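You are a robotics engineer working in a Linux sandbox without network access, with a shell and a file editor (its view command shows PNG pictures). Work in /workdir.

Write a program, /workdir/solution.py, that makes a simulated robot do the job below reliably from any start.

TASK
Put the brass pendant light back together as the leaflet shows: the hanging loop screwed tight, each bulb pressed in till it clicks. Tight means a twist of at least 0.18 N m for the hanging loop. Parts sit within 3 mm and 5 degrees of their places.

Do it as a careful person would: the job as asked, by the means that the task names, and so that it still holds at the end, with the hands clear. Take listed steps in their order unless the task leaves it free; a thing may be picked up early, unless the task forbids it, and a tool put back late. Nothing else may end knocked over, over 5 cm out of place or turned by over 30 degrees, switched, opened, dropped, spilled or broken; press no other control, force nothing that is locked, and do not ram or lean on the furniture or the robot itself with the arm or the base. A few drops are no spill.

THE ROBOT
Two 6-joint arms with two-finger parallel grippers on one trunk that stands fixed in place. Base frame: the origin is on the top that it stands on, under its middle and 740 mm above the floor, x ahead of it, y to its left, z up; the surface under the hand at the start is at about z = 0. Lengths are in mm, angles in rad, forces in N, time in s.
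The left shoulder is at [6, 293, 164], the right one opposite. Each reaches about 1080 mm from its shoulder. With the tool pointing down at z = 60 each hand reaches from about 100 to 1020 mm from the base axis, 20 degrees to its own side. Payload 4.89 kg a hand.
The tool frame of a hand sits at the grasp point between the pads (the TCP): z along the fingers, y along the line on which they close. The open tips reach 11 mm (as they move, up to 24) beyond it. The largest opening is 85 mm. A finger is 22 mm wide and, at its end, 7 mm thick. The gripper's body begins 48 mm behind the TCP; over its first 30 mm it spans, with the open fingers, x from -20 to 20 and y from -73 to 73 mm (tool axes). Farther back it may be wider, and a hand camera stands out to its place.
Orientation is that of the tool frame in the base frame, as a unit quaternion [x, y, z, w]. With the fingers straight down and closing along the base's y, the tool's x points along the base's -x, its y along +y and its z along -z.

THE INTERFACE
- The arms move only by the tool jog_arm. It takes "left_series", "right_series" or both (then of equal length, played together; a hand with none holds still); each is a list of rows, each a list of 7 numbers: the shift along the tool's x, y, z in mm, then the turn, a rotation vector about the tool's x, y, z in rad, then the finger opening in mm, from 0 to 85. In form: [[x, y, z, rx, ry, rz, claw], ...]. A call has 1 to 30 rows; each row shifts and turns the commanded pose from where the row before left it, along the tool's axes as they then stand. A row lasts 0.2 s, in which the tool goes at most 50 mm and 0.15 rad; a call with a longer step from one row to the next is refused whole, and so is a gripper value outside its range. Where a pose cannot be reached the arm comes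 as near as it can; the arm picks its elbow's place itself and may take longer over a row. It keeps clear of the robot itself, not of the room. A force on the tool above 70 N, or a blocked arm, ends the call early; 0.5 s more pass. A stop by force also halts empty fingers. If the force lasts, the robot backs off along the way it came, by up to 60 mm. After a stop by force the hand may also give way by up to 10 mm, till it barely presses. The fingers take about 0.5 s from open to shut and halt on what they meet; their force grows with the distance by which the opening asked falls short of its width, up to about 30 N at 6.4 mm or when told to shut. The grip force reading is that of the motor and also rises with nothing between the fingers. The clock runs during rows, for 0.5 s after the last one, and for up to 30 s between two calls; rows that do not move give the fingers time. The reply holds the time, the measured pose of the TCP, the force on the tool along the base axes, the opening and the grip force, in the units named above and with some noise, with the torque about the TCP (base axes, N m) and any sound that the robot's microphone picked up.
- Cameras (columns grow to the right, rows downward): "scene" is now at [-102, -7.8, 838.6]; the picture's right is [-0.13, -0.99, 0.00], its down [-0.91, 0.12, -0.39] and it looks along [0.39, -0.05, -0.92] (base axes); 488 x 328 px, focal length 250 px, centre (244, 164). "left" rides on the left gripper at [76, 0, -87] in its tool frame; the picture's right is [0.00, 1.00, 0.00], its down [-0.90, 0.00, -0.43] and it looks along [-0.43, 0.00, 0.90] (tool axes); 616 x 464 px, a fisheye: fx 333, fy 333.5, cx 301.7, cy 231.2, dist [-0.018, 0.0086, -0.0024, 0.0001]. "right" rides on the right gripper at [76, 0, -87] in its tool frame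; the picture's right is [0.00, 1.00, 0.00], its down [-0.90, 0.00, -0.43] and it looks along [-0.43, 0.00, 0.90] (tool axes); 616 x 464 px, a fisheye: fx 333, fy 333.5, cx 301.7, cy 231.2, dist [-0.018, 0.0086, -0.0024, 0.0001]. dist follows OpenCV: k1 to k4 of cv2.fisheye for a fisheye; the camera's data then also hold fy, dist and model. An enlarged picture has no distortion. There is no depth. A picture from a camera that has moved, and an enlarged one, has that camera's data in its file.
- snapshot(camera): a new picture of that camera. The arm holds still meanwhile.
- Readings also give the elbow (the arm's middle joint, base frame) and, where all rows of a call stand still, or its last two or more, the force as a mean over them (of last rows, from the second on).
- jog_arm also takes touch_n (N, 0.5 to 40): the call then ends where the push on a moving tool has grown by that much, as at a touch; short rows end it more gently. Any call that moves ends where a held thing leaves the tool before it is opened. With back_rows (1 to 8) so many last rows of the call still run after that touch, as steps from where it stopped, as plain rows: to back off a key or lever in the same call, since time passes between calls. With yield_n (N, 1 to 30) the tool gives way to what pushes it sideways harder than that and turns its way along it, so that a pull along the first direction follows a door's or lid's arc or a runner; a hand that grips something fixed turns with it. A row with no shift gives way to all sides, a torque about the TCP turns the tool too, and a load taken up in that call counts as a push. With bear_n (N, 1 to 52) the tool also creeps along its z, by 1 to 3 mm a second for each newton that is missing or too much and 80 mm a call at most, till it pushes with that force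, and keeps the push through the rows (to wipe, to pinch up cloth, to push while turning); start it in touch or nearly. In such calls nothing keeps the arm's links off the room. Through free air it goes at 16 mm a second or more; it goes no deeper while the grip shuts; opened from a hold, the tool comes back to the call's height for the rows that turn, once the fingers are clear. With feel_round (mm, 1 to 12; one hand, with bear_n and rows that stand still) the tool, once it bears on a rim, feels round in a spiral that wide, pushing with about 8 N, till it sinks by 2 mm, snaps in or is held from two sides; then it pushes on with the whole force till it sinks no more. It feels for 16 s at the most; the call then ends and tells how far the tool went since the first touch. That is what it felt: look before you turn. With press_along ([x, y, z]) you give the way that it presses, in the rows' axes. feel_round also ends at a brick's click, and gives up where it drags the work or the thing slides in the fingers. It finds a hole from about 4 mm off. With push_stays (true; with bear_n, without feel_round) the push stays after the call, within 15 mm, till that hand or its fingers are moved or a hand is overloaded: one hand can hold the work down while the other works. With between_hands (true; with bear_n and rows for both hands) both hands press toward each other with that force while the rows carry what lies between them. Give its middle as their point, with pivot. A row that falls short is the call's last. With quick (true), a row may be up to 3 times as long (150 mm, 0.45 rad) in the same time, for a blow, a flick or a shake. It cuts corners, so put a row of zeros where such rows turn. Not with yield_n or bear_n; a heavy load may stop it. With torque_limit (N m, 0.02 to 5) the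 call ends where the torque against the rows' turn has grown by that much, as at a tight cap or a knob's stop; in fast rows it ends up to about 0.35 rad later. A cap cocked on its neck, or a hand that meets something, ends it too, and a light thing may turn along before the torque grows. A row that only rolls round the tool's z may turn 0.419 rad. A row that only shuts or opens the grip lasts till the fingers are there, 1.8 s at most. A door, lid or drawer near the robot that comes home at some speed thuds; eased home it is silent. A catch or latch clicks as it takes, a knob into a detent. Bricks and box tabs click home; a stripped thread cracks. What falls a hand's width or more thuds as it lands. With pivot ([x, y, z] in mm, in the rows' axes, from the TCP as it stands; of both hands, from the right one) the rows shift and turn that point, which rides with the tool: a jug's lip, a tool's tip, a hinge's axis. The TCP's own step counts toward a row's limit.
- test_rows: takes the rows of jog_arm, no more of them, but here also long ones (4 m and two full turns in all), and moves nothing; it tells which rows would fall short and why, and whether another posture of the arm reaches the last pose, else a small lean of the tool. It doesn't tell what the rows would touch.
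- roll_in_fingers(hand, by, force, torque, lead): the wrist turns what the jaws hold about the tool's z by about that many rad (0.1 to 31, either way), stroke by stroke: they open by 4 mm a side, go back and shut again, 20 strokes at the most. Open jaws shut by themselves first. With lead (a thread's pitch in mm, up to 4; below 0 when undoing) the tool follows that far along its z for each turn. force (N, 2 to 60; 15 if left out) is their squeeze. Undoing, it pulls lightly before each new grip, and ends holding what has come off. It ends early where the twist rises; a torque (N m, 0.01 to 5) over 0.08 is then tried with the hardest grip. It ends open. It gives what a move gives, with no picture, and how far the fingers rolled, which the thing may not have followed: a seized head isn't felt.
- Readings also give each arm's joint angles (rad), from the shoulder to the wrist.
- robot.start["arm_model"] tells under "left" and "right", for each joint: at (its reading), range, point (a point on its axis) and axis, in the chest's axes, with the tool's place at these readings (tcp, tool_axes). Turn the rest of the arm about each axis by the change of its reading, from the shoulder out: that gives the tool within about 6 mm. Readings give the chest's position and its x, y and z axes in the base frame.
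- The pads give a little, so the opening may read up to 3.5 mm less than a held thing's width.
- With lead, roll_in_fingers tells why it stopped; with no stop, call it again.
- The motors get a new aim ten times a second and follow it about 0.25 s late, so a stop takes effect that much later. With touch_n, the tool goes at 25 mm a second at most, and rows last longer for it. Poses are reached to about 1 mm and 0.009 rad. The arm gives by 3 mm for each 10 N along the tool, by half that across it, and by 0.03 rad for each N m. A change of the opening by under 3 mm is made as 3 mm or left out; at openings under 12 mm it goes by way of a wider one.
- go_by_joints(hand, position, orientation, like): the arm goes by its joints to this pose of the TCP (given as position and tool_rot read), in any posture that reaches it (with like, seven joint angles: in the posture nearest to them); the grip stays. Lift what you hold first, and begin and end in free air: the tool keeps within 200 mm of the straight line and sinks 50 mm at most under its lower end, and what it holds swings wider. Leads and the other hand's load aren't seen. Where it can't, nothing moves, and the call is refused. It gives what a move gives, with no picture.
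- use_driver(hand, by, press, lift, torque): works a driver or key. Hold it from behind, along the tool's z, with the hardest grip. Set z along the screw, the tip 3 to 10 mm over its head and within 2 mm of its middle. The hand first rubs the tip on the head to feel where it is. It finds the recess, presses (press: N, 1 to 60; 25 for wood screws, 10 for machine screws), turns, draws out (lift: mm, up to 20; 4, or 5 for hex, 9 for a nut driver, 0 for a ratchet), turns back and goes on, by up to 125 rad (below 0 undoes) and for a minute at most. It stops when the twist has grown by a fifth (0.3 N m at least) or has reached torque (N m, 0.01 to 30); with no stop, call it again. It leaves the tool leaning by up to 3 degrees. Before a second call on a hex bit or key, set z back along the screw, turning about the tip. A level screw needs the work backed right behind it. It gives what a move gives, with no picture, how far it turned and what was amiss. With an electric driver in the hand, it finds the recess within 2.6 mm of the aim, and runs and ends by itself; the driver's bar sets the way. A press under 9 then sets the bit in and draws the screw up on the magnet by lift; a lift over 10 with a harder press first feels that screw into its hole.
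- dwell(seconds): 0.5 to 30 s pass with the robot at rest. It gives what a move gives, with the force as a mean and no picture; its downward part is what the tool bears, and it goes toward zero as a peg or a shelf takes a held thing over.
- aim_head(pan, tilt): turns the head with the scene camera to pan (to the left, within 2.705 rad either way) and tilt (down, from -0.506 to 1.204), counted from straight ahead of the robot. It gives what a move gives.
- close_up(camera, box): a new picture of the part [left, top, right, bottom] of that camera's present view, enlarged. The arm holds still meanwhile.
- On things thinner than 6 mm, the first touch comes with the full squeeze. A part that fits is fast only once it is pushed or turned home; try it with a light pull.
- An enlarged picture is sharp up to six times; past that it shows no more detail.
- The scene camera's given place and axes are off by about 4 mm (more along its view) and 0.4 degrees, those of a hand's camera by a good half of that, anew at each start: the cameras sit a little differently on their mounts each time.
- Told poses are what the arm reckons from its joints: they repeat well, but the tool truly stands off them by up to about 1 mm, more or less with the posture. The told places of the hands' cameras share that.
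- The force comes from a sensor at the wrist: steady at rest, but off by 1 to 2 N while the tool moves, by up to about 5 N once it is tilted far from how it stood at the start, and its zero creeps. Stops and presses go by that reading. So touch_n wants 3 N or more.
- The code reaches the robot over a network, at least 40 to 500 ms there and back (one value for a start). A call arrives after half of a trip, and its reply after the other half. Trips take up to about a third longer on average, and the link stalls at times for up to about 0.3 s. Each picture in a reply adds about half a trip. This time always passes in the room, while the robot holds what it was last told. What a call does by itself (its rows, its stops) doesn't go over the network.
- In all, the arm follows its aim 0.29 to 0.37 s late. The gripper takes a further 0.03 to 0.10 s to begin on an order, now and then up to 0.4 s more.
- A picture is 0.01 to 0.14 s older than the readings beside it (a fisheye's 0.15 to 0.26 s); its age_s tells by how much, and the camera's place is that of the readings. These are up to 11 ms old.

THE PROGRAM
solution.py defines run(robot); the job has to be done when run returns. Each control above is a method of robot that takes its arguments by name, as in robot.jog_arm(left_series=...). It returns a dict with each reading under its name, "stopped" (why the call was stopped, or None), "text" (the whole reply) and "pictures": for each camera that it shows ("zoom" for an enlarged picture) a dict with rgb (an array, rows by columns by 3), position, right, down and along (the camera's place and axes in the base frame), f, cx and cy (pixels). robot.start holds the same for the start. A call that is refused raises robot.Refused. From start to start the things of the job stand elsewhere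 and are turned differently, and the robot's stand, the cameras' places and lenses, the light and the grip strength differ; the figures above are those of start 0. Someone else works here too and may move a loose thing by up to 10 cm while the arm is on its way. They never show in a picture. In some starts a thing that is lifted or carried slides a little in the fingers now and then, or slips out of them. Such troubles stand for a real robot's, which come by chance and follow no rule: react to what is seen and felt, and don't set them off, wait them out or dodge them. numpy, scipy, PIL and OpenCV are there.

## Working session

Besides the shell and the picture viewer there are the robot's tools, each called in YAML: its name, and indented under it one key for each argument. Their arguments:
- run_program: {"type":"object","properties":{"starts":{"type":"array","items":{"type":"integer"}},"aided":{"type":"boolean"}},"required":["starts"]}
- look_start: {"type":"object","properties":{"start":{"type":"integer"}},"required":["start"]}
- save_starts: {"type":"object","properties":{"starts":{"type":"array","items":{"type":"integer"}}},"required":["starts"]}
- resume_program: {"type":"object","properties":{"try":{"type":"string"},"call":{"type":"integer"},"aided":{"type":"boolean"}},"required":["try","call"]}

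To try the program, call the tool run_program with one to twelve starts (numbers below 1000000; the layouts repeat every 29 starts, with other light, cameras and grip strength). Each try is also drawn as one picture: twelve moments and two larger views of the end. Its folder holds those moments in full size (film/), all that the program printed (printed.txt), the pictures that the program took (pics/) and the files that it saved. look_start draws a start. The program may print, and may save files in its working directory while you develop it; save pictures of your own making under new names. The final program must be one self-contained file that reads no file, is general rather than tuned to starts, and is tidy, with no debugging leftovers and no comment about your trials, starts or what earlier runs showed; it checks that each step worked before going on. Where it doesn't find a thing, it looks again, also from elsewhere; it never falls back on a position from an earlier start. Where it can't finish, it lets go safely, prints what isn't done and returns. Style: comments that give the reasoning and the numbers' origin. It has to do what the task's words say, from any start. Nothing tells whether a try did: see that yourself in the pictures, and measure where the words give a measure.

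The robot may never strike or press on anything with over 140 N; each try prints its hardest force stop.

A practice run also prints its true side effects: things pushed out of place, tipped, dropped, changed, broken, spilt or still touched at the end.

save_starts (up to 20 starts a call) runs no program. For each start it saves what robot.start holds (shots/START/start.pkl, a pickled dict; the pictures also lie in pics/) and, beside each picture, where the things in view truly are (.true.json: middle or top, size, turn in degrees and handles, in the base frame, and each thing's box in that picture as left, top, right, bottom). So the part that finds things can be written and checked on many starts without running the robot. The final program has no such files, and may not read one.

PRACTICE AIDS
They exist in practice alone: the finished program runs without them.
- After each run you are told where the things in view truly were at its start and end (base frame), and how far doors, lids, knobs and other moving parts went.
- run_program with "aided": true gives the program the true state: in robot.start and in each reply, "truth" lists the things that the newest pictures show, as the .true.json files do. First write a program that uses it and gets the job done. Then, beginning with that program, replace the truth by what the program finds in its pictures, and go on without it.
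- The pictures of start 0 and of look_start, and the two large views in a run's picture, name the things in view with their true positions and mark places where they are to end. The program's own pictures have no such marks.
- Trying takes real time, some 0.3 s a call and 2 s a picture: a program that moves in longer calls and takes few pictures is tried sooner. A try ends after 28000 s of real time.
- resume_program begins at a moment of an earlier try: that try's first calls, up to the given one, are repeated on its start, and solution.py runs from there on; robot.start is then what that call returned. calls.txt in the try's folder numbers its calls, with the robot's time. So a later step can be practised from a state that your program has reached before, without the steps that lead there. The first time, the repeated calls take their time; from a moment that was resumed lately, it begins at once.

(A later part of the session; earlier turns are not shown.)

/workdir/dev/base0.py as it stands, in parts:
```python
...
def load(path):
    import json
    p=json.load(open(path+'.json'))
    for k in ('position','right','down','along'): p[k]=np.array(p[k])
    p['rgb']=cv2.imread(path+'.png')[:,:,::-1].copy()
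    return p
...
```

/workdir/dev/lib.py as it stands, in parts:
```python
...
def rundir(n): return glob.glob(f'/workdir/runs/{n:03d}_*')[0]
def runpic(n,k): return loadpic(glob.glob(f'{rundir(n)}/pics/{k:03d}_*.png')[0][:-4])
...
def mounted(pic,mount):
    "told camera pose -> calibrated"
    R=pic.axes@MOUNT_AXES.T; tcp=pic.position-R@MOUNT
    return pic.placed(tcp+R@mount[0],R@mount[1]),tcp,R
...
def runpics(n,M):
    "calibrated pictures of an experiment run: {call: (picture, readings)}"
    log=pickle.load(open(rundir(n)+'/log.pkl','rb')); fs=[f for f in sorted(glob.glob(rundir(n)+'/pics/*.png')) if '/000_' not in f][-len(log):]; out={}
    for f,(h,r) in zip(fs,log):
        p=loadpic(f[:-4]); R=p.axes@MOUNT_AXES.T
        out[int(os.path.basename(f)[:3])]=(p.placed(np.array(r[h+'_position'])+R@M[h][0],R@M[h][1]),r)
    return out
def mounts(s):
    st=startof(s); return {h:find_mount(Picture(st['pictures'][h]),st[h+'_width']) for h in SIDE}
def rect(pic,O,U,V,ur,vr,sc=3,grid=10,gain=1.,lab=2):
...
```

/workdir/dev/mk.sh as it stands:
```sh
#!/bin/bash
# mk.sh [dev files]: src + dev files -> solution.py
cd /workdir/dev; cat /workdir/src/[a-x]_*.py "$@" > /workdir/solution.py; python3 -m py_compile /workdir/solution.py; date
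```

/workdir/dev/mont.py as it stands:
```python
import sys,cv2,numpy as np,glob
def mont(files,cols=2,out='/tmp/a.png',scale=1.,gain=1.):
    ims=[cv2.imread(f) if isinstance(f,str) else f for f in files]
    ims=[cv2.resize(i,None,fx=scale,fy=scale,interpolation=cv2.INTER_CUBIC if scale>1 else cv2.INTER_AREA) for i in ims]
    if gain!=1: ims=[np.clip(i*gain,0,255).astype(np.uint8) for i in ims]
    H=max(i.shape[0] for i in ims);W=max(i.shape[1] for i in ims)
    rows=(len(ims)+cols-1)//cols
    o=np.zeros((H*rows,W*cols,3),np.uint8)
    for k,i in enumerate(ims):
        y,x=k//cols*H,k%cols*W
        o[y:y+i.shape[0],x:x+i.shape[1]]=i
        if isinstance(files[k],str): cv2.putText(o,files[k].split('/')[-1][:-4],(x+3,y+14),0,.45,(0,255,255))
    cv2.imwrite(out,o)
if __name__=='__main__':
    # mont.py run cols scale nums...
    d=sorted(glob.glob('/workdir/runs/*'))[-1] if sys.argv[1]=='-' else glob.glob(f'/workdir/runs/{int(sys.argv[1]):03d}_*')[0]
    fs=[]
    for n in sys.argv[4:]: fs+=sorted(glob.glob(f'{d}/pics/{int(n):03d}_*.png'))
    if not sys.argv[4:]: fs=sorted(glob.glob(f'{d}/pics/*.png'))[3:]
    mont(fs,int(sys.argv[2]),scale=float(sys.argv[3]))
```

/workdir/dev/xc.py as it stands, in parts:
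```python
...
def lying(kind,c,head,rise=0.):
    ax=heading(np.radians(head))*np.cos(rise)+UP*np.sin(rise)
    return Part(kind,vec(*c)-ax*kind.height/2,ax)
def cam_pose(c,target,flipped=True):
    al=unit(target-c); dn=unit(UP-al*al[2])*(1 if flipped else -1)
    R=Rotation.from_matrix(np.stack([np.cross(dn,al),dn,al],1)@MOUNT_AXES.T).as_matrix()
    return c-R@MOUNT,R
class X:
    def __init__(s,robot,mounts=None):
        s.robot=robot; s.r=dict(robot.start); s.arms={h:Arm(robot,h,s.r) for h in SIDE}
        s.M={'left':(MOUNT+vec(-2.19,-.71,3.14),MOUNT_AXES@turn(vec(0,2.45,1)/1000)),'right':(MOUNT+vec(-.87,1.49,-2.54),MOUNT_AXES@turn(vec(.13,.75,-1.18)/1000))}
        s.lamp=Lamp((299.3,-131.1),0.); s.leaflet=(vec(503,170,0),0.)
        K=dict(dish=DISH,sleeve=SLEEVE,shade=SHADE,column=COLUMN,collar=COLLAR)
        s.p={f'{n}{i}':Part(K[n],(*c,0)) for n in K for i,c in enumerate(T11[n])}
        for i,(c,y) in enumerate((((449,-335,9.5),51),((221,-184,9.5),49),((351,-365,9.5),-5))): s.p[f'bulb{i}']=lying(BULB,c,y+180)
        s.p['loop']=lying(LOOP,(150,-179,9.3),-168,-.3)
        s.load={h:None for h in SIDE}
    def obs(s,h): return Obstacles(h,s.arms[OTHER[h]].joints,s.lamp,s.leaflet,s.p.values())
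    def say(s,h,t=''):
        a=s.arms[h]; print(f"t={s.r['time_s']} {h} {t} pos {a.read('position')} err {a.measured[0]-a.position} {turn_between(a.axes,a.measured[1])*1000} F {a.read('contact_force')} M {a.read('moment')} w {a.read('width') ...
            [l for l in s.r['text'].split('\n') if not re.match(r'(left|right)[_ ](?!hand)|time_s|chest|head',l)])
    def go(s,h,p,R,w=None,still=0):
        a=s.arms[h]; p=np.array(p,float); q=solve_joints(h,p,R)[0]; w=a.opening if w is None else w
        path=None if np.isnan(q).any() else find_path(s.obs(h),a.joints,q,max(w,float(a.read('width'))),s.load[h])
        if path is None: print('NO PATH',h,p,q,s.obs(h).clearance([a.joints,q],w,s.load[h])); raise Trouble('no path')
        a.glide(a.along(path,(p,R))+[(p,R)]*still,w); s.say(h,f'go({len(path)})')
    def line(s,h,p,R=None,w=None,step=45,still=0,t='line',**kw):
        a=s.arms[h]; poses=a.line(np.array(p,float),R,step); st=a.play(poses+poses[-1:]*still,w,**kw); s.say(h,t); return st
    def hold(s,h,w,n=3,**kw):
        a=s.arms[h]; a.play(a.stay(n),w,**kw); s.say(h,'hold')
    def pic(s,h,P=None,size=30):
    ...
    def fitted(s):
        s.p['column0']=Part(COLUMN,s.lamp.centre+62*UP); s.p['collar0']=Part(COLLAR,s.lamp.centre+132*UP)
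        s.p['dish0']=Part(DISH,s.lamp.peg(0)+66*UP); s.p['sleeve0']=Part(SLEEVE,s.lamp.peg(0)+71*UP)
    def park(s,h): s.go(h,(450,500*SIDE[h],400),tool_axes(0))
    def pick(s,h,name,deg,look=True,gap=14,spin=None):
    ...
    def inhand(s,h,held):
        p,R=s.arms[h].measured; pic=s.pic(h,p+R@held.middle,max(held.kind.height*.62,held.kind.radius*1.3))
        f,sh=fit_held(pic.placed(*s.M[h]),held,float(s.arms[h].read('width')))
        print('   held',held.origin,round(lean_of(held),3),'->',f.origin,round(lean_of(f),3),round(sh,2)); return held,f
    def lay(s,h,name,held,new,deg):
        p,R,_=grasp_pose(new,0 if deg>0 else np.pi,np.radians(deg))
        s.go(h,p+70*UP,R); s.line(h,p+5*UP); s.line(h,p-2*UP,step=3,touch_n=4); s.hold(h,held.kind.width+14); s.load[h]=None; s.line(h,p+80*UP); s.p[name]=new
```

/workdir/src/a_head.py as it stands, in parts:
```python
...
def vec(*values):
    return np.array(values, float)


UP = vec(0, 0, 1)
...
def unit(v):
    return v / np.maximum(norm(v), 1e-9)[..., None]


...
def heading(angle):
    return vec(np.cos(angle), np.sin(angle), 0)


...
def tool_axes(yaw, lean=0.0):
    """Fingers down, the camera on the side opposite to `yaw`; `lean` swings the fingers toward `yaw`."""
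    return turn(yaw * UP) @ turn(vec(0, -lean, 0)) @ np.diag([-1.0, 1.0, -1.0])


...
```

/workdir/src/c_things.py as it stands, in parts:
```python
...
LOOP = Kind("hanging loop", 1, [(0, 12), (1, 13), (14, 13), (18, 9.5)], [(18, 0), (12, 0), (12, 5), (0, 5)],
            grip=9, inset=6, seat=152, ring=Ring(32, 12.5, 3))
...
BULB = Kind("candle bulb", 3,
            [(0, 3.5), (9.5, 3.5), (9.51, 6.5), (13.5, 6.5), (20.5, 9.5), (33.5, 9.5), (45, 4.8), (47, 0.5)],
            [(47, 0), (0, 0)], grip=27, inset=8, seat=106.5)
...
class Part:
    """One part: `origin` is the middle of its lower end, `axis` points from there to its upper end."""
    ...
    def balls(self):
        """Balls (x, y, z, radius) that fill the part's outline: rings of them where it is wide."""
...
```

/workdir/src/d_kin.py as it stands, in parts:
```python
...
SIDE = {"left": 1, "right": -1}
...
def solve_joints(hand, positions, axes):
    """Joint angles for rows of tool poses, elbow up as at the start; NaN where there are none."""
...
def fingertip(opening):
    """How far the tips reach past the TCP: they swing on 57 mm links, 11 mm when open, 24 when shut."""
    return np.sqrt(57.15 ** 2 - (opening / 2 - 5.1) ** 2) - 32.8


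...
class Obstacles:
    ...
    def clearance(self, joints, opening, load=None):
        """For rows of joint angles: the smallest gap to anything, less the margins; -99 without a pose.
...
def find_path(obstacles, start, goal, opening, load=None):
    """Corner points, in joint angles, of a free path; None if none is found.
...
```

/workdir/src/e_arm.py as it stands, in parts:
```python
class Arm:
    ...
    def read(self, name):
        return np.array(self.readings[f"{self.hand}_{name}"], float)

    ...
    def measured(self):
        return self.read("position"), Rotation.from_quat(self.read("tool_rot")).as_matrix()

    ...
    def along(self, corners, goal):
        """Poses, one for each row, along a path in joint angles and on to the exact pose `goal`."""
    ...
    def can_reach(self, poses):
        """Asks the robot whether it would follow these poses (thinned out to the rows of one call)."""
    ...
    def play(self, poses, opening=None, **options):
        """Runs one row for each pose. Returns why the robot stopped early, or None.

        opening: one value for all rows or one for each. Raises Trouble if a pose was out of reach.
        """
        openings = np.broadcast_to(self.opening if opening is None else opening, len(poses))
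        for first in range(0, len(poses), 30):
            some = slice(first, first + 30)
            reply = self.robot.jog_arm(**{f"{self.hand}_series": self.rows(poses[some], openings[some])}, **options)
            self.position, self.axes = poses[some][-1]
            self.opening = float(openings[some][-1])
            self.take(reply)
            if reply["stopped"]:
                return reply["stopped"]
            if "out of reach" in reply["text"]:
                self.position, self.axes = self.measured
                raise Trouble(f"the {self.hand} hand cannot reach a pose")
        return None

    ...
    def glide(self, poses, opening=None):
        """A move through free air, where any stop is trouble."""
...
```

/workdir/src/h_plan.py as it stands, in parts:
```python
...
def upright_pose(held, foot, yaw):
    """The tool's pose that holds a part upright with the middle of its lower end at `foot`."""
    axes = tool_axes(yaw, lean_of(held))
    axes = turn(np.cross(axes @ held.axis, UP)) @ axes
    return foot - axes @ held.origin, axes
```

```bash
cd /workdir/dev; head -14 ../runs/011_start11/printed.txt | cut -c1-220; tail -4 ../runs/011_start11/calls.txt; ls ../runs/011_start11/pics ../runs/011_start11/film| tr '\n' ' '; cat > /tmp/t.py <<'E'
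import sys; sys.path.insert(0,'/workdir/dev')
from lib import *
M=mounts(11); P=runpics(11,M); ims=[np.clip(p.rgb[:,:,::-1]*1.3,0,255).astype(np.uint8) for p,r in P.values()]
mont(ims,6,scale=.52)
E
python3 /tmp/t.py
```

```text
t=121.2 left go(2) pos [450.7 498.9 401.4] err [ 0.35 -0.55  0.7 ] [ 1.7 -0.   1.7] F [ 0.3  0.1 -0.2] M [-0.02  0.03  0.01] w 44.6 g 0.0 stop None []
t=126.1 right go(3) pos [ 163.5 -176.3  141.9] err [-0.11 -0.11  0.22] [-1.16 -2.45 -0.71] F [-0.5  0.   0.6] M [-0.01 -0.07  0.01] w 85.1 g 0.0 stop None []
t=127.7 right line pos [ 163.6 -176.6   56.1] err [-0.13 -0.52 -0.36] [ 0.62 -0.25 -0.71] F [-0.2 -0.4  0.2] M [ 0.07 -0.03  0.01] w 40.3 g 0.1 stop None []
t=129.6 right line pos [ 164.2 -176.2   31.5] err [ 0.47 -0.12  0.04] [ 0.62 -0.25 -0.71] F [-0.4 -1.   0.1] M [ 0.15 -0.06  0.  ] w 40.3 g 0.0 stop None []
t=131.1 right hold pos [ 164.1 -176.2   31.4] err [ 0.37 -0.12 -0.06] [ 0.62 -0.25 -0.71] F [-0.8 -0.9  0.3] M [ 0.1 -0.1  0. ] w 26.1 g 26.3 stop None []
t=132.4 right line pos [ 163.6 -176.3  101.3] err [-0.13 -0.22 -0.16] [ 0.62 -0.25 -0.71] F [-0.6 -0.7 -1.5] M [ 0.11 -0.09  0.  ] w 26.1 g 26.9 stop None []
   held [-8.61 -0.   15.17] -1.868 -> [-8.81 -0.   11.23] -1.899 0.31
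t=137.5 right go(6) pos [ 553.5 -507.8  101.2] err [ 0.26  0.02 -0.13] [-0.85  1.33 -2.3 ] F [-1.5 -0.6 -1. ] M [ 0.08 -0.21  0.01] w 26.1 g 26.6 stop None []
t=138.6 right line pos [ 552.5 -507.4   35.3] err [-0.48  0.45 -1.16] [-0.85  1.33 -2.3 ] F [-0.5 -1.3 -0.2] M [ 0.2  -0.07  0.01] w 26.1 g 26.7 stop None []
t=140.1 right line pos [ 552.5 -507.5   31.2] err [0. 0. 0.] [0. 0. 0.] F [-0.7 -0.8  0.3] M [ 0.12 -0.09  0.02] w 26.1 g 26.4 stop stopped in row 3 (right hand): the force on the tool changed by as much as was asked; th
t=141.6 right hold pos [ 552.5 -507.5   31.1] err [ 0.   0.  -0.1] [0. 0. 0.] F [-0.4 -0.5 -0.2] M [ 0.07 -0.06  0.01] w 39.6 g 0.1 stop None []
t=142.7 right line pos [ 553.3 -507.7  111.6] err [0.32 0.15 0.14] [ 1.    1.73 -0.  ] F [-0.4 -0.6 -0.3] M [ 0.07 -0.06  0.  ] w 39.6 g 0.1 stop None []
t=145.3 right go(2) pos [ 560.1 -519.6  135.5] err [ 0.31 -0.25 -0.13] [ 3.26 -2.64  1.37] F [ 0.3 -1.4  0.2] M [ 0.07  0.01 -0.04] w 85.1 g 0.0 stop None []
t=146.8 right line pos [ 560.  -519.3   50.4] err [ 0.52 -0.19 -0.36] [ 3.78 -0.36  0.05] F [ 0.1 -1.3  0.2] M [ 0.06 -0.01 -0.03] w 40.3 g 0.0 stop None []
110 157.1 s jog_arm
111 157.2 s close_up
112 157.7 s close_up
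113 161.5 s jog_arm
../runs/011_start11/film: 00_0s.png 01_14s.png 02_26s.png 03_45s.png 04_56s.png 05_67s.png 06_78s.png 07_93s.png 08_104s.png 09_126s.png 10_145s.png 11_162s.png  ../runs/011_start11/pics: 113_zoom.json 113_zoom.png 118_zoom.json 118_zoom.png 127_zoom.json 127_zoom.png 132_zoom.json 132_zoom.png 135_zoom.json 135_zoom.png 136_zoom.json 136_zoom.png 
```

View /tmp/a.png

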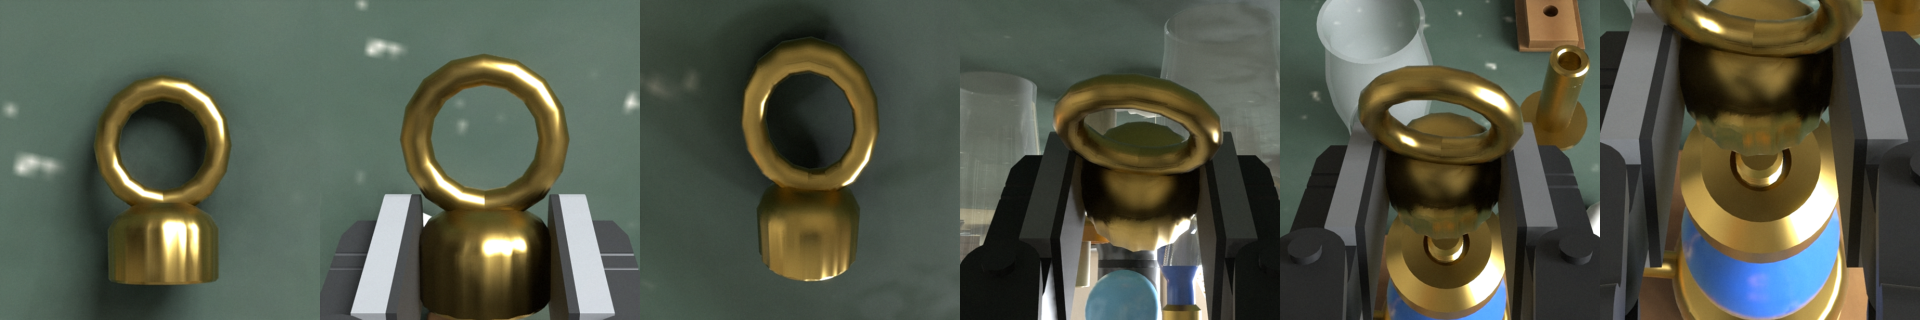

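```bash
cd /workdir/dev; sed -i 's|raise Trouble(f"the {self.hand} hand cannot reach a pose")|raise Trouble(f"the {self.hand} hand cannot reach a pose: " + reply["text"].splitlines()[-1])|' ../src/e_arm.py; cat >> xc.py <<'E'
    def side(s,o,T,bearings,dists=(240,300,360),ups=(30,70,120)):
        a=s.arms[o]; ob=s.obs(o)
        for b,u,d,fl in itertools.product(bearings,ups,dists,(True,False)):
            p,R=cam_pose(T+d*heading(np.radians(b))+u*UP,T,fl); q=solve_joints(o,p,R)[0]
            if ob.clearance(q,85)[0]<25: continue
            path=find_path(ob,a.joints,q,85)
            if path is None: continue
            poses=a.along(path,(p,R))
            if not a.can_reach(poses): print('robot refuses',b,u,d,fl); continue
            a.glide(poses+poses[-1:]*2,85); s.say(o,f'side {b,u,d,fl}'); return True
        print('no side view')
E
cat > x2.py <<'E'
def run(robot):
    x=X(robot); x.fitted(); h='right'; o='left'; C=x.lamp.centre
    del x.p['loop']; held=Part(LOOP,(-7.79,0,22.3),(np.sin(1.047),0,-np.cos(1.047))); x.load[h]=held.balls()
    T=C+160*UP; best=-1.57
    x.line(h,x.arms[h].position+30*UP)
    p,R=upright_pose(held,T+40*UP,best); x.go(h,p,R,still=2); held,f=x.inhand(h,held)
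    x.side(o,T+40*UP,(0,10,20,30,170,160,150,45,135)); x.pic(o,T+60*UP,35)
    p,R=upright_pose(held,T+3*UP,best); x.line(h,p,R,still=2); x.pic(o,T+20*UP,35); x.pic(h,T+10*UP,35)
    x.line(h,p-14*UP,step=2,touch_n=6,t='down'); x.hold(h,0,2); a=x.arms[h]
    print('bottom',a.measured[0]+a.measured[1]@held.origin); x.pic(o,T+20*UP,35)
    x.hold(h,44); x.load[h]=None; x.pic(o,T+20*UP,35); x.line(h,a.position-60*R[:,2]); x.pic(o,T+20*UP,35)
E
./mk.sh xc.py x2.py
```

```text
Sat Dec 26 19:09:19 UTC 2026
```

resume_program:
  try: "011_start11"
  call: 110
  aided: true

```text
start 11: the program ran to its end; ended at 186 s after 16 calls; force stops 0; side effects: none; picture: runs/012_start11/film.png
truly, at the start (base frame, mm): amber glass dish middle [304.0, 42.0, 7.0], turned -57.0 degrees; candle sleeve middle [454.0, -273.0, 22.0], turned 76.0 degrees; frosted glass shade middle [529.0, -290.0, 50.0], turned 14.0 degrees; amber glass dish middle [167.0, 53.0, 7.0], turned -117.0 degrees; candle sleeve middle [338.0, 248.0, 22.0], turned -133.0 degrees; frosted glass shade middle [336.0, -256.0, 50.0], turned -21.0 degrees; amber glass dish middle [182.0, 233.0, 7.0], turned 157.0 degrees; candle sleeve middle [288.0, 149.0, 22.0], turned -129.0 degrees; frosted glass shade middle [468.0, -426.0, 50.0], turned 144.0 degrees; blue glass column middle [404.0, 74.0, 35.0], turned 150.0 degrees; brass collar middle [420.0, 144.0, 10.0], turned -44.0 degrees; candle bulb middle [449.0, -335.0, 10.0], turned 51.0 degrees; candle bulb middle [221.0, -184.0, 10.0], turned 49.0 degrees; candle bulb middle [351.0, -365.0, 10.0], turned -5.0 degrees; hanging loop middle [150.0, -179.0, 9.0], turned -78.0 degrees; leaflet middle [599.0, 170.0, 133.0], turned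 -90.0 degrees
truly, at the end (base frame, mm): amber glass dish middle [405.0, -131.0, 73.0], turned -148.0 degrees; candle sleeve middle [454.0, -273.0, 22.0], turned 76.0 degrees; frosted glass shade middle [529.0, -290.0, 50.0], turned 14.0 degrees; amber glass dish middle [167.0, 53.0, 7.0], turned -117.0 degrees; candle sleeve middle [338.0, 248.0, 22.0], turned -133.0 degrees; frosted glass shade middle [336.0, -256.0, 50.0], turned -21.0 degrees; amber glass dish middle [182.0, 233.0, 7.0], turned 157.0 degrees; candle sleeve middle [405.0, -130.0, 93.0], turned 139.0 degrees; frosted glass shade middle [468.0, -426.0, 50.0], turned 144.0 degrees; blue glass column middle [300.0, -131.0, 97.0], turned 60.0 degrees; brass collar middle [300.0, -131.0, 142.0], turned -135.0 degrees; candle bulb middle [449.0, -335.0, 10.0], turned 51.0 degrees; candle bulb middle [221.0, -184.0, 10.0], turned 49.0 degrees; candle bulb middle [351.0, -365.0, 10.0], turned -5.0 degrees; hanging loop middle [300.0, -130.0, 183.0], turned -33.0 degrees; bulb rack middle [230.0, -385.0, 7.0], turned -90.0 degrees
t=158.6 right line pos [ 300.3 -115.2  238.9] err [ 0.1 -0.1 -0.1] [ 1.4   3.86 -2.45] F [-3.1  0.6 -0.9] M [-0.14 -0.2   0.44] w 26.1 g 0.0 stop None []
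t=164.6 right go(2) pos [ 299.3 -147.5  218.6] err [-0.01 -0.49  0.35] [-0.58 -7.1   0.34] F [-0.1 -2.9  2. ] M [-0.02  0.13  0.13] w 27.7 g 0.1 stop None []
   held [-7.79  0.   22.3 ] -1.047 -> [-7.31  0.   21.01] -0.936 0.14
t=171.1 left side (0, 120, 240, True) pos [ 425.5 -131.3  297.1] err [-0.3  -0.1  -0.44] [ 3.22 -1.48 -1.11] F [ 0.9  1.2 -0.2] M [-0.16  0.07  0.1 ] w 85.1 g 0.1 stop None []
t=173.2 right line pos [ 297.5 -147.1  180.8] err [-1.81 -0.59 -0.1 ] [-1.4  -7.65  1.63] F [-7.2 -6.7  4. ] M [0.1  0.24 0.33] w 31.4 g 2.2 stop None []
t=175.1 right down pos [ 297.5 -147.5  176.7] err [0. 0. 0.] [0. 0. 0.] F [-2.4 -6.2  0.2] M [-0.03  0.22  0.24] w 30.7 g 3.0 stop stopped in row 4 (right hand): the force on the tool changed by as much as was asked; the commanded pose now lies on the row's line, as far along as the tool got ["stopped in row 4 (right hand): the force on the tool changed by as much as was asked; the commanded pose now lies on the row's line, as far along as the tool got"]
t=181.0 right hold pos [ 297.1 -146.7  176.8] err [-0.4  0.8  0.1] [ 6.67  6.28 -5.99] F [-9.2 -6.8  1.1] M [-0.01  0.33  0.41] w 29.7 g 10.0 stop None []
bottom [ 296.83 -131.35  158.85]
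t=183.6 right hold pos [ 295.9 -147.7  177.2] err [-1.6 -0.2  0.5] [10.19  3.84 -0.72] F [ 1.1 -5.5  0.4] M [0.07 0.16 0.18] w 47.9 g 0.1 stop None []
t=185.6 right line pos [ 299.6 -198.6  206.6] err [ 2.06  0.86 -0.11] [-2.98  4.38 -3.35] F [ 1.2 -1.5 -0.3] M [0.08 0.13 0.12] w 43.9 g 0.0 stop None []
```

```bash
cd /workdir/dev; cat > sheet.py <<'E'
import sys; sys.path.insert(0,'/workdir/dev')
from lib import *
n=int(sys.argv[1]); fs=[f for f in sorted(glob.glob(rundir(n)+'/pics/*.png')) if '/000_' not in f]
if sys.argv[4:]: fs=[f for f in fs if any(int(a.split('-')[0])<=int(os.path.basename(f)[:3])<=int(a.split('-')[-1]) for a in sys.argv[4:])]
mont(fs,int(sys.argv[2]),scale=float(sys.argv[3]),gain=1.3)
E
python3 sheet.py 12 7 .45
```

```text
(no output)
```

View /tmp/a.png

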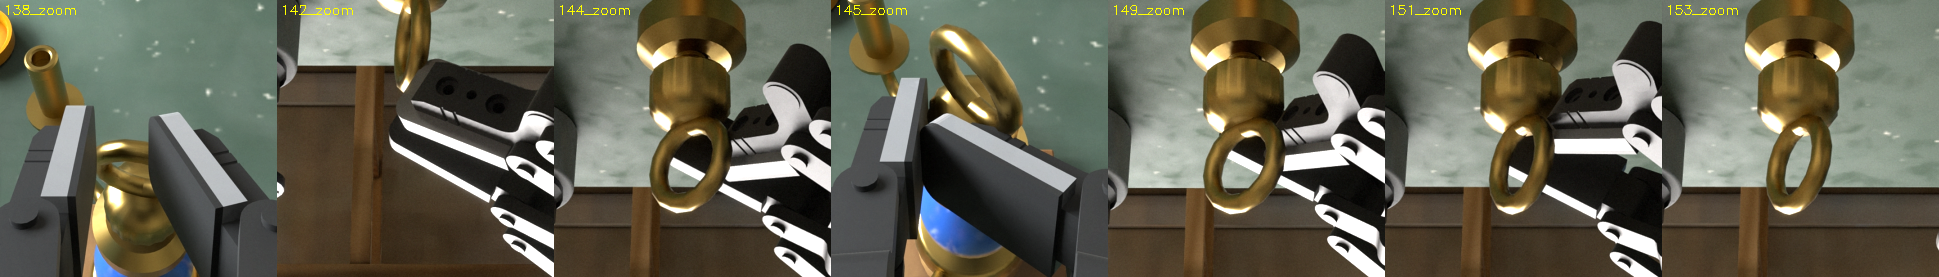

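```bash
cd /workdir/dev; tail -3 ../runs/012_start11/calls.txt; python3 - <<'E'
s=open('xc.py').read()
s=s.replace("        s.load={h:None for h in SIDE}\n","        s.load={h:None for h in SIDE}\n        for a in s.arms.values():\n            if a.read('grasp_force')>10: a.opening=0.\n")
open('xc.py','w').write(s)
E
cat > x3.py <<'E'
def run(robot):
    x=X(robot); x.fitted(); h='right'; o='left'; C=x.lamp.centre+vec(.4,.2,0); a=x.arms[h]
    x.p['loop']=Part(LOOP,C+159*UP); T=C+160*UP
    R=tool_axes(-0.5); p=C+(162+fingertip(26))*UP
    x.line(h,a.position+vec(0,-30,50))
    x.go(h,p+90*UP+R[:,0]*-76,R,w=50,still=2); x.pic(h,T+30*UP,30)
    x.go(h,p+60*UP,R,still=2); x.pic(h,T+30*UP,35); x.line(h,p,step=10,touch_n=6)
    x.hold(h,0); x.pic(o,T+20*UP,35)
    for i in range(4):
        r=robot.roll_in_fingers(hand=h,by=12,force=15,torque=0.25,lead=1.5); x.r.update(r); a.position,a.axes=a.measured; a.opening=float(a.read('width')); x.say(h,'roll'); x.pic(o,T+20*UP,35)
        if i==0: print(r.keys())
    x.line(h,a.position+70*UP,w=50); x.pic(o,T+20*UP,35)
E
./mk.sh xc.py x3.py
```

```text
124 183.7 s close_up
125 185.6 s jog_arm
126 185.7 s close_up
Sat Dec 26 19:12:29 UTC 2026
```

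resume_program:
  try: "012_start11"
  call: 125
  aided: true

```text
start 11: the program ran to its end; ended at 336 s after 18 calls; force stops 0; side effects: none; picture: runs/013_start11/film.png
truly, at the start (base frame, mm): amber glass dish middle [304.0, 42.0, 7.0], turned -57.0 degrees; candle sleeve middle [454.0, -273.0, 22.0], turned 76.0 degrees; frosted glass shade middle [529.0, -290.0, 50.0], turned 14.0 degrees; amber glass dish middle [167.0, 53.0, 7.0], turned -117.0 degrees; candle sleeve middle [338.0, 248.0, 22.0], turned -133.0 degrees; frosted glass shade middle [336.0, -256.0, 50.0], turned -21.0 degrees; amber glass dish middle [182.0, 233.0, 7.0], turned 157.0 degrees; candle sleeve middle [288.0, 149.0, 22.0], turned -129.0 degrees; frosted glass shade middle [468.0, -426.0, 50.0], turned 144.0 degrees; blue glass column middle [404.0, 74.0, 35.0], turned 150.0 degrees; brass collar middle [420.0, 144.0, 10.0], turned -44.0 degrees; candle bulb middle [449.0, -335.0, 10.0], turned 51.0 degrees; candle bulb middle [221.0, -184.0, 10.0], turned 49.0 degrees; candle bulb middle [351.0, -365.0, 10.0], turned -5.0 degrees; hanging loop middle [150.0, -179.0, 9.0], turned -78.0 degrees; leaflet middle [599.0, 170.0, 133.0], turned -90.0 degrees
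truly, at the end (base frame, mm): amber glass dish middle [405.0, -131.0, 73.0], turned -148.0 degrees; candle sleeve middle [454.0, -273.0, 22.0], turned 76.0 degrees; frosted glass shade middle [529.0, -290.0, 50.0], turned 14.0 degrees; amber glass dish middle [167.0, 53.0, 7.0], turned -117.0 degrees; candle sleeve middle [338.0, 248.0, 22.0], turned -133.0 degrees; frosted glass shade middle [336.0, -256.0, 50.0], turned -21.0 degrees; amber glass dish middle [182.0, 233.0, 7.0], turned 157.0 degrees; candle sleeve middle [405.0, -130.0, 93.0], turned 139.0 degrees; frosted glass shade middle [468.0, -426.0, 50.0], turned 144.0 degrees; blue glass column middle [300.0, -131.0, 97.0], turned 60.0 degrees; brass collar middle [300.0, -131.0, 142.0], turned -135.0 degrees; candle bulb middle [449.0, -335.0, 10.0], turned 51.0 degrees; candle bulb middle [221.0, -184.0, 10.0], turned 49.0 degrees; candle bulb middle [351.0, -365.0, 10.0], turned -5.0 degrees; hanging loop middle [300.0, -130.0, 176.0], turned 165.0 degrees; bulb rack middle [230.0, -385.0, 7.0], turned -90.0 degrees
t=186.7 right line pos [ 298.8 -228.8  256.5] err [-0.6 -0.3 -0.3] [-3.16 -3.16 -0.18] F [ 1.6 -1.8 -0.4] M [0.12 0.15 0.16] w 43.9 g 0.1 stop None []
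t=190.2 right go(2) pos [ 366.  -167.5  276.2] err [-0.2  -0.08  0.2 ] [-0.42 -1.65  3.01] F [-0.7 -1.2 -0.8] M [ 0.17 -0.1   0.  ] w 50.2 g 0.1 stop None []
t=192.0 right go(2) pos [ 299.5 -130.9  246. ] err [-0.1  0.   0.1] [-0.42 -1.65  4.66] F [-0.4 -0.9 -0.2] M [ 0.12 -0.07  0.01] w 50.2 g 0.0 stop None []
t=195.3 right line pos [ 300.  -131.   185.5] err [ 0.3 -0.1 -0.3] [ 1.52 -2.14  4.66] F [-0.2 -0.4  0.5] M [ 0.07 -0.04  0.01] w 50.2 g 0.0 stop None []
t=197.0 right hold pos [ 300.3 -130.2  186. ] err [0.6 0.7 0.2] [-2.36 -1.15  4.66] F [0.6 3.5 0.4] M [ 0.02 -0.08 -0.02] w 25.7 g 26.2 stop None []
t=246.9 right roll pos [ 299.8 -130.1  183.6] err [0. 0. 0.] [0. 0. 0.] F [-0.8 -0.4 -0.7] M [ 0.06 -0.12  0.  ] w 38.9 g 0.2 stop None ['fingers rolled: 12.008', 'strokes: 6']
dict_keys(['stopped', 'text', 'time_s', 'left_position', 'left_tool_rot', 'left_contact_force', 'left_mean force', 'left_moment', 'left_width', 'left_grasp_force', 'left_joint angles', 'left_elbow', 'right_position', 'right_tool_rot', 'right_contact_force', 'right_mean force', 'right_moment', 'right_width', 'right_grasp_force', 'right_joint angles', 'right_elbow', 'chest position', 'chest axes', 'head pan, tilt', 'fingers rolled', 'strokes', 'truth', 'pictures'])
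t=297.2 right roll pos [ 299.8 -130.5  180.3] err [0. 0. 0.] [0. 0. 0.] F [-0.7 -1.1 -0.1] M [ 0.17 -0.12  0.  ] w 38.9 g 0.0 stop None ['fingers rolled: 12.008', 'strokes: 6']
t=323.1 right roll pos [ 299.9 -130.2  179.3] err [0. 0. 0.] [0. 0. 0.] F [-0.7 -0.5 -0.7] M [ 0.07 -0.09  0.  ] w 39.3 g 0.0 stop the twist at the wrist rose to the torque asked for ['fingers rolled: 3.752', 'strokes: 4', 'stopped: the twist at the wrist rose to the torque asked for']
t=334.6 right roll pos [ 300.  -130.2  179.3] err [0. 0. 0.] [0. 0. 0.] F [-0.4 -0.6 -0.7] M [ 0.09 -0.06  0.01] w 39.3 g 0.0 stop the twist at the wrist rose to the torque asked for ['fingers rolled: 0.0', 'strokes: 2', 'stopped: the twist at the wrist rose to the torque asked for']
t=335.9 right line pos [ 299.4 -130.4  249.6] err [-0.6 -0.2  0.3] [-1.28 -2.52  0.01] F [-0.7 -0.6 -0.5] M [ 0.09 -0.11  0.  ] w 50.2 g 0.1 stop None []
```

```bash
cd /workdir/dev; tail -5 ../runs/013_start11/calls.txt; cat > x4.py <<'E'
def run(robot):
    x=X(robot); x.fitted(); h='right'; o='left'; C=x.lamp.centre+vec(.4,.2,0); a=x.arms[h]
    x.p['loop']=Part(LOOP,C+152*UP); T=C+160*UP
    for tq in (.3,.4,.5,.7,1.0):
        r=robot.roll_in_fingers(hand=h,by=1.5,force=15,torque=tq,lead=1.5); x.r.update(r); a.position,a.axes=a.measured; a.opening=float(a.read('width')); x.say(h,f'roll {tq}')
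    x.line(h,a.position+70*UP,w=50)
    x.park(o)
    held,f=x.pick(h,'bulb2',-90)
    x.lay(h,'bulb2',held,lying(BULB,(560,-520,9.5),300),-90)
    held,f=x.pick(h,'bulb2',45)
    S=vec(404.6,-130.8,116); best=np.radians(150)
    p,R=upright_pose(held,S+30*UP,best); x.go(h,p,R,still=2); held,f=x.inhand(h,held); x.pic(h,S,30)
    x.side(o,S+20*UP,(60,50,70,40,80),ups=(40,70,120,160)); x.pic(o,S+35*UP,45)
E
./mk.sh xc.py x4.py
```

```text
139 323.2 s close_up
140 334.6 s roll_in_fingers
141 334.7 s close_up
142 335.9 s jog_arm
143 336.0 s close_up
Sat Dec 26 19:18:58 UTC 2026
```

resume_program:
  try: "013_start11"
  call: 140
  aided: true

```text
start 11: the program ran to its end; ended at 456 s after 32 calls; force stops 0; side effects: ch bulb2 is still touched; picture: runs/014_start11/film.png
truly, at the start (base frame, mm): amber glass dish middle [304.0, 42.0, 7.0], turned -57.0 degrees; candle sleeve middle [454.0, -273.0, 22.0], turned 76.0 degrees; frosted glass shade middle [529.0, -290.0, 50.0], turned 14.0 degrees; amber glass dish middle [167.0, 53.0, 7.0], turned -117.0 degrees; candle sleeve middle [338.0, 248.0, 22.0], turned -133.0 degrees; frosted glass shade middle [336.0, -256.0, 50.0], turned -21.0 degrees; amber glass dish middle [182.0, 233.0, 7.0], turned 157.0 degrees; candle sleeve middle [288.0, 149.0, 22.0], turned -129.0 degrees; frosted glass shade middle [468.0, -426.0, 50.0], turned 144.0 degrees; blue glass column middle [404.0, 74.0, 35.0], turned 150.0 degrees; brass collar middle [420.0, 144.0, 10.0], turned -44.0 degrees; candle bulb middle [449.0, -335.0, 10.0], turned 51.0 degrees; candle bulb middle [221.0, -184.0, 10.0], turned 49.0 degrees; candle bulb middle [351.0, -365.0, 10.0], turned -5.0 degrees; hanging loop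 middle [150.0, -179.0, 9.0], turned -78.0 degrees; leaflet middle [599.0, 170.0, 133.0], turned -90.0 degrees
truly, at the end (base frame, mm): amber glass dish middle [405.0, -131.0, 73.0], turned -148.0 degrees; candle sleeve middle [454.0, -273.0, 22.0], turned 76.0 degrees; frosted glass shade middle [529.0, -290.0, 50.0], turned 14.0 degrees; amber glass dish middle [167.0, 53.0, 7.0], turned -117.0 degrees; candle sleeve middle [338.0, 248.0, 22.0], turned -133.0 degrees; frosted glass shade middle [336.0, -256.0, 50.0], turned -21.0 degrees; amber glass dish middle [182.0, 233.0, 7.0], turned 157.0 degrees; candle sleeve middle [405.0, -130.0, 93.0], turned 139.0 degrees; frosted glass shade middle [468.0, -426.0, 50.0], turned 144.0 degrees; blue glass column middle [300.0, -131.0, 97.0], turned 60.0 degrees; brass collar middle [300.0, -131.0, 142.0], turned -135.0 degrees; candle bulb middle [449.0, -335.0, 10.0], turned 51.0 degrees; candle bulb middle [221.0, -184.0, 10.0], turned 49.0 degrees; candle bulb middle [405.0, -131.0, 171.0], turned 15.0 degrees; hanging loop middle [300.0, -130.0, 176.0], turned 155.0 degrees; leaflet middle [599.0, 170.0, 133.0], turned -90.0 degrees
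 95.5] err [-0.11 -0.31 -0.18] [-3.37  0.75  0.95] F [-0.4 -0.4 -0.6] M [ 0.06 -0.06 -0.01] w 18.8 g 27.6 stop None []
   held [-27.    -0.    16.18] -1.571 -> [-28.19  -0.    17.38] -1.573 0.38
t=425.3 right go(4) pos [ 562.2 -523.2   95.8] err [ 0.23 -0.08  0.06] [ 3.17  2.1  -1.45] F [-0.6 -0.8  0.6] M [ 0.11 -0.09  0.01] w 18.8 g 26.8 stop None []
t=426.6 right line pos [ 561.5 -523.    30.1] err [-0.25  0.03 -0.58] [3.17 2.09 0.28] F [-1.  -0.9  0.1] M [ 0.14 -0.14  0.  ] w 18.8 g 26.3 stop None []
t=428.1 right line pos [ 561.8 -522.9   25.7] err [0. 0. 0.] [0. 0. 0.] F [-0.7 -0.7  0.6] M [ 0.09 -0.1   0.  ] w 18.8 g 27.1 stop stopped in row 3 (right hand): the force on the tool changed by as much as was asked; the commanded pose now lies on the row's line, as far along as the tool got ["stopped in row 3 (right hand): the force on the tool changed by as much as was asked; the commanded pose now lies on the row's line, as far along as the tool got"]
t=429.6 right hold pos [ 561.8 -522.9   25.7] err [0. 0. 0.] [0. 0. 0.] F [-0.5 -1.   0.4] M [ 0.15 -0.07  0.  ] w 33.3 g 0.1 stop None []
t=430.7 right line pos [ 561.8 -522.8  105.7] err [0.05 0.23 0.02] [ 1.    1.73 -0.  ] F [-0.5 -0.5 -0.2] M [ 0.07 -0.06  0.  ] w 33.3 g 0.0 stop None []
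t=436.6 right go(2) pos [ 566.2 -530.9  136.1] err [-0.1   0.1   0.11] [2.09 6.32 0.38] F [ 0.5 -0.4  0.2] M [-0.03  0.02  0.02] w 85.1 g 0.0 stop None []
t=438.1 right line pos [ 566.6 -531.2   50.7] err [ 0.19 -0.1  -0.18] [ 1.55  4.06 -0.92] F [-0.5 -0.8  0.6] M [-0.02 -0.08 -0.07] w 32.7 g 0.0 stop None []
t=439.9 right line pos [ 566.9 -531.1   26. ] err [0.49 0.   0.12] [ 1.55  4.06 -0.92] F [ 0.1 -1.6  0.4] M [ 0.08 -0.02 -0.07] w 32.7 g 0.1 stop None []
t=441.4 right hold pos [ 566.9 -531.1   26. ] err [0.49 0.   0.12] [ 1.55  4.06 -0.92] F [ 0.  -1.3  0.4] M [ 0.05 -0.03 -0.06] w 18.8 g 27.0 stop None []
t=442.7 right line pos [ 566.5 -530.9   96.2] err [0.09 0.2  0.32] [ 1.55  4.06 -0.92] F [ 0.9 -1.2  0.6] M [0.01 0.04 0.02] w 18.8 g 26.2 stop None []
   held [14.1  -0.   37.26] 0.785 -> [11.49 -0.   39.42] 0.712 0.41
t=449.7 right go(3) pos [ 418.7 -139.1  182.8] err [-0.04 -0.06  0.24] [ 2.32 -3.01  3.05] F [-0.4 -0.7  0.1] M [ 0.03 -0.11 -0.05] w 18.8 g 26.9 stop None []
   held [14.1  -0.   37.26] 0.785 -> [12.3  -0.   39.51] 0.803 0.48
t=455.4 left side (60, 40, 300, True) pos [496.8  30.9 191. ] err [-0.35  0.4  -0.49] [2.19 3.02 1.36] F [ 0.1  1.1 -0.1] M [-0.1   0.01  0.05] w 85.1 g 0.1 stop None []
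```

```bash
cd /workdir/dev; head -6 ../runs/014_start11/printed.txt | cut -c1-330; tail -6 ../runs/014_start11/calls.txt; python3 sheet.py 14 7 .45
```

```text
t=343.3 right roll 0.3 pos [ 299.7 -130.1  179.2] err [0. 0. 0.] [0. 0. 0.] F [-0.6 -0.7 -0.1] M [ 0.09 -0.09  0.01] w 39.9 g 0.1 stop None ['fingers rolled: 1.501', 'strokes: 2']
t=356.5 right roll 0.4 pos [ 300.  -130.2  179.4] err [0. 0. 0.] [0. 0. 0.] F [-0.5 -0.5  0.1] M [ 0.08 -0.07  0.  ] w 39.3 g 0.1 stop the twist at the wrist rose to the torque asked for ['fingers rolled: 0.349', 'strokes: 2', 'stopped: the twist at the wrist rose to the torque asked for']
t=368.1 right roll 0.5 pos [ 300.  -130.4  179.5] err [0. 0. 0.] [0. 0. 0.] F [-0.4 -0.6  0.2] M [ 0.09 -0.06  0.  ] w 39.3 g 0.1 stop the twist at the wrist rose to the torque asked for ['fingers rolled: 0.0', 'strokes: 2', 'stopped: the twist at the wrist rose to the torque asked for']
t=382.8 right roll 0.7 pos [ 300.1 -129.4  178.8] err [0. 0. 0.] [0. 0. 0.] F [-0.6 -0.6 -0.8] M [ 0.09 -0.09  0.01] w 39.6 g 0.0 stop None ['fingers rolled: 1.501', 'strokes: 2']
t=404.4 right roll 1.0 pos [ 299.9 -129.7  178.4] err [0. 0. 0.] [0. 0. 0.] F [-1.  -0.9 -0.3] M [ 0.13 -0.14  0.  ] w 46.5 g 0.0 stop None ['fingers rolled: 1.501', 'strokes: 2']
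t=405.6 right line pos [ 299.7 -130.   249.2] err [-0.2 -0.3  0.8] [-3.29  2.28 -0.  ] F [-1.  -0.2  0.3] M [ 0.02 -0.13  0.  ] w 50.5 g 0.0 stop None []
167 449.7 s jog_arm
168 449.8 s close_up
169 450.2 s close_up
170 450.5 s test_rows
171 455.4 s jog_arm
172 455.5 s close_up
```

View /tmp/a.png

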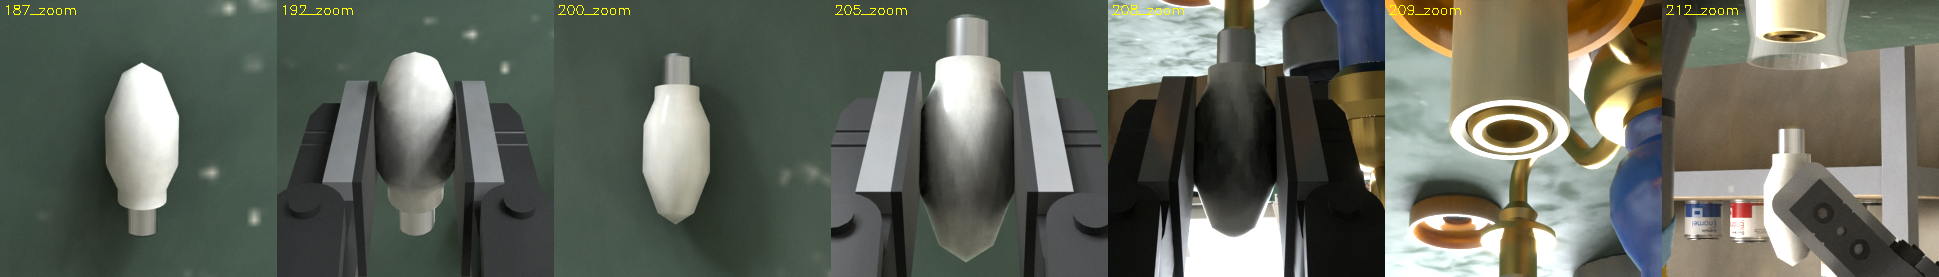

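```bash
cd /workdir/dev; cat > /tmp/t.py <<'E'
import sys; sys.path.insert(0,'/workdir/dev')
from lib import *
M=mounts(11); P=runpics(14,M); p,r=P[212]
def side(p,O,ur,vr,sc=10,g=1.2):
    v=unit((O-p.position)*vec(1,1,0)); return rect(p,O,np.cross(v,UP),UP,ur,vr,sc,5,g)
pos=np.array(r['right_position']); R=Rotation.from_quat(r['right_tool_rot']).as_matrix(); O=pos+R@vec(12.3,0,39.5); print(O)
a=side(p,O,(-15,15),(-5,55),12)
P=runpics(13,M); print(P.keys()); ks=list(P)
b=side(P[ks[-1]][0],vec(299.7,-130.6,152),(-19,19),(-5,55),12,1.6)
P2=runpics(12,M); c=side(P2[153][0],vec(299.7,-130.6,159),(-19,19),(-12,48),12,1.6)
p,_,_=mounted(runpic(8,8),M['left']); d=side(p,vec(529,-290,0),(-35,35),(-8,112),6,1.3)
cv2.imwrite('/tmp/a.png',np.hstack([a,b,c,d]))
E
python3 /tmp/t.py
```

```text
[ 401.96 -129.66  146.24]
dict_keys([157, 159, 163, 166, 169, 172, 174, 176])
```

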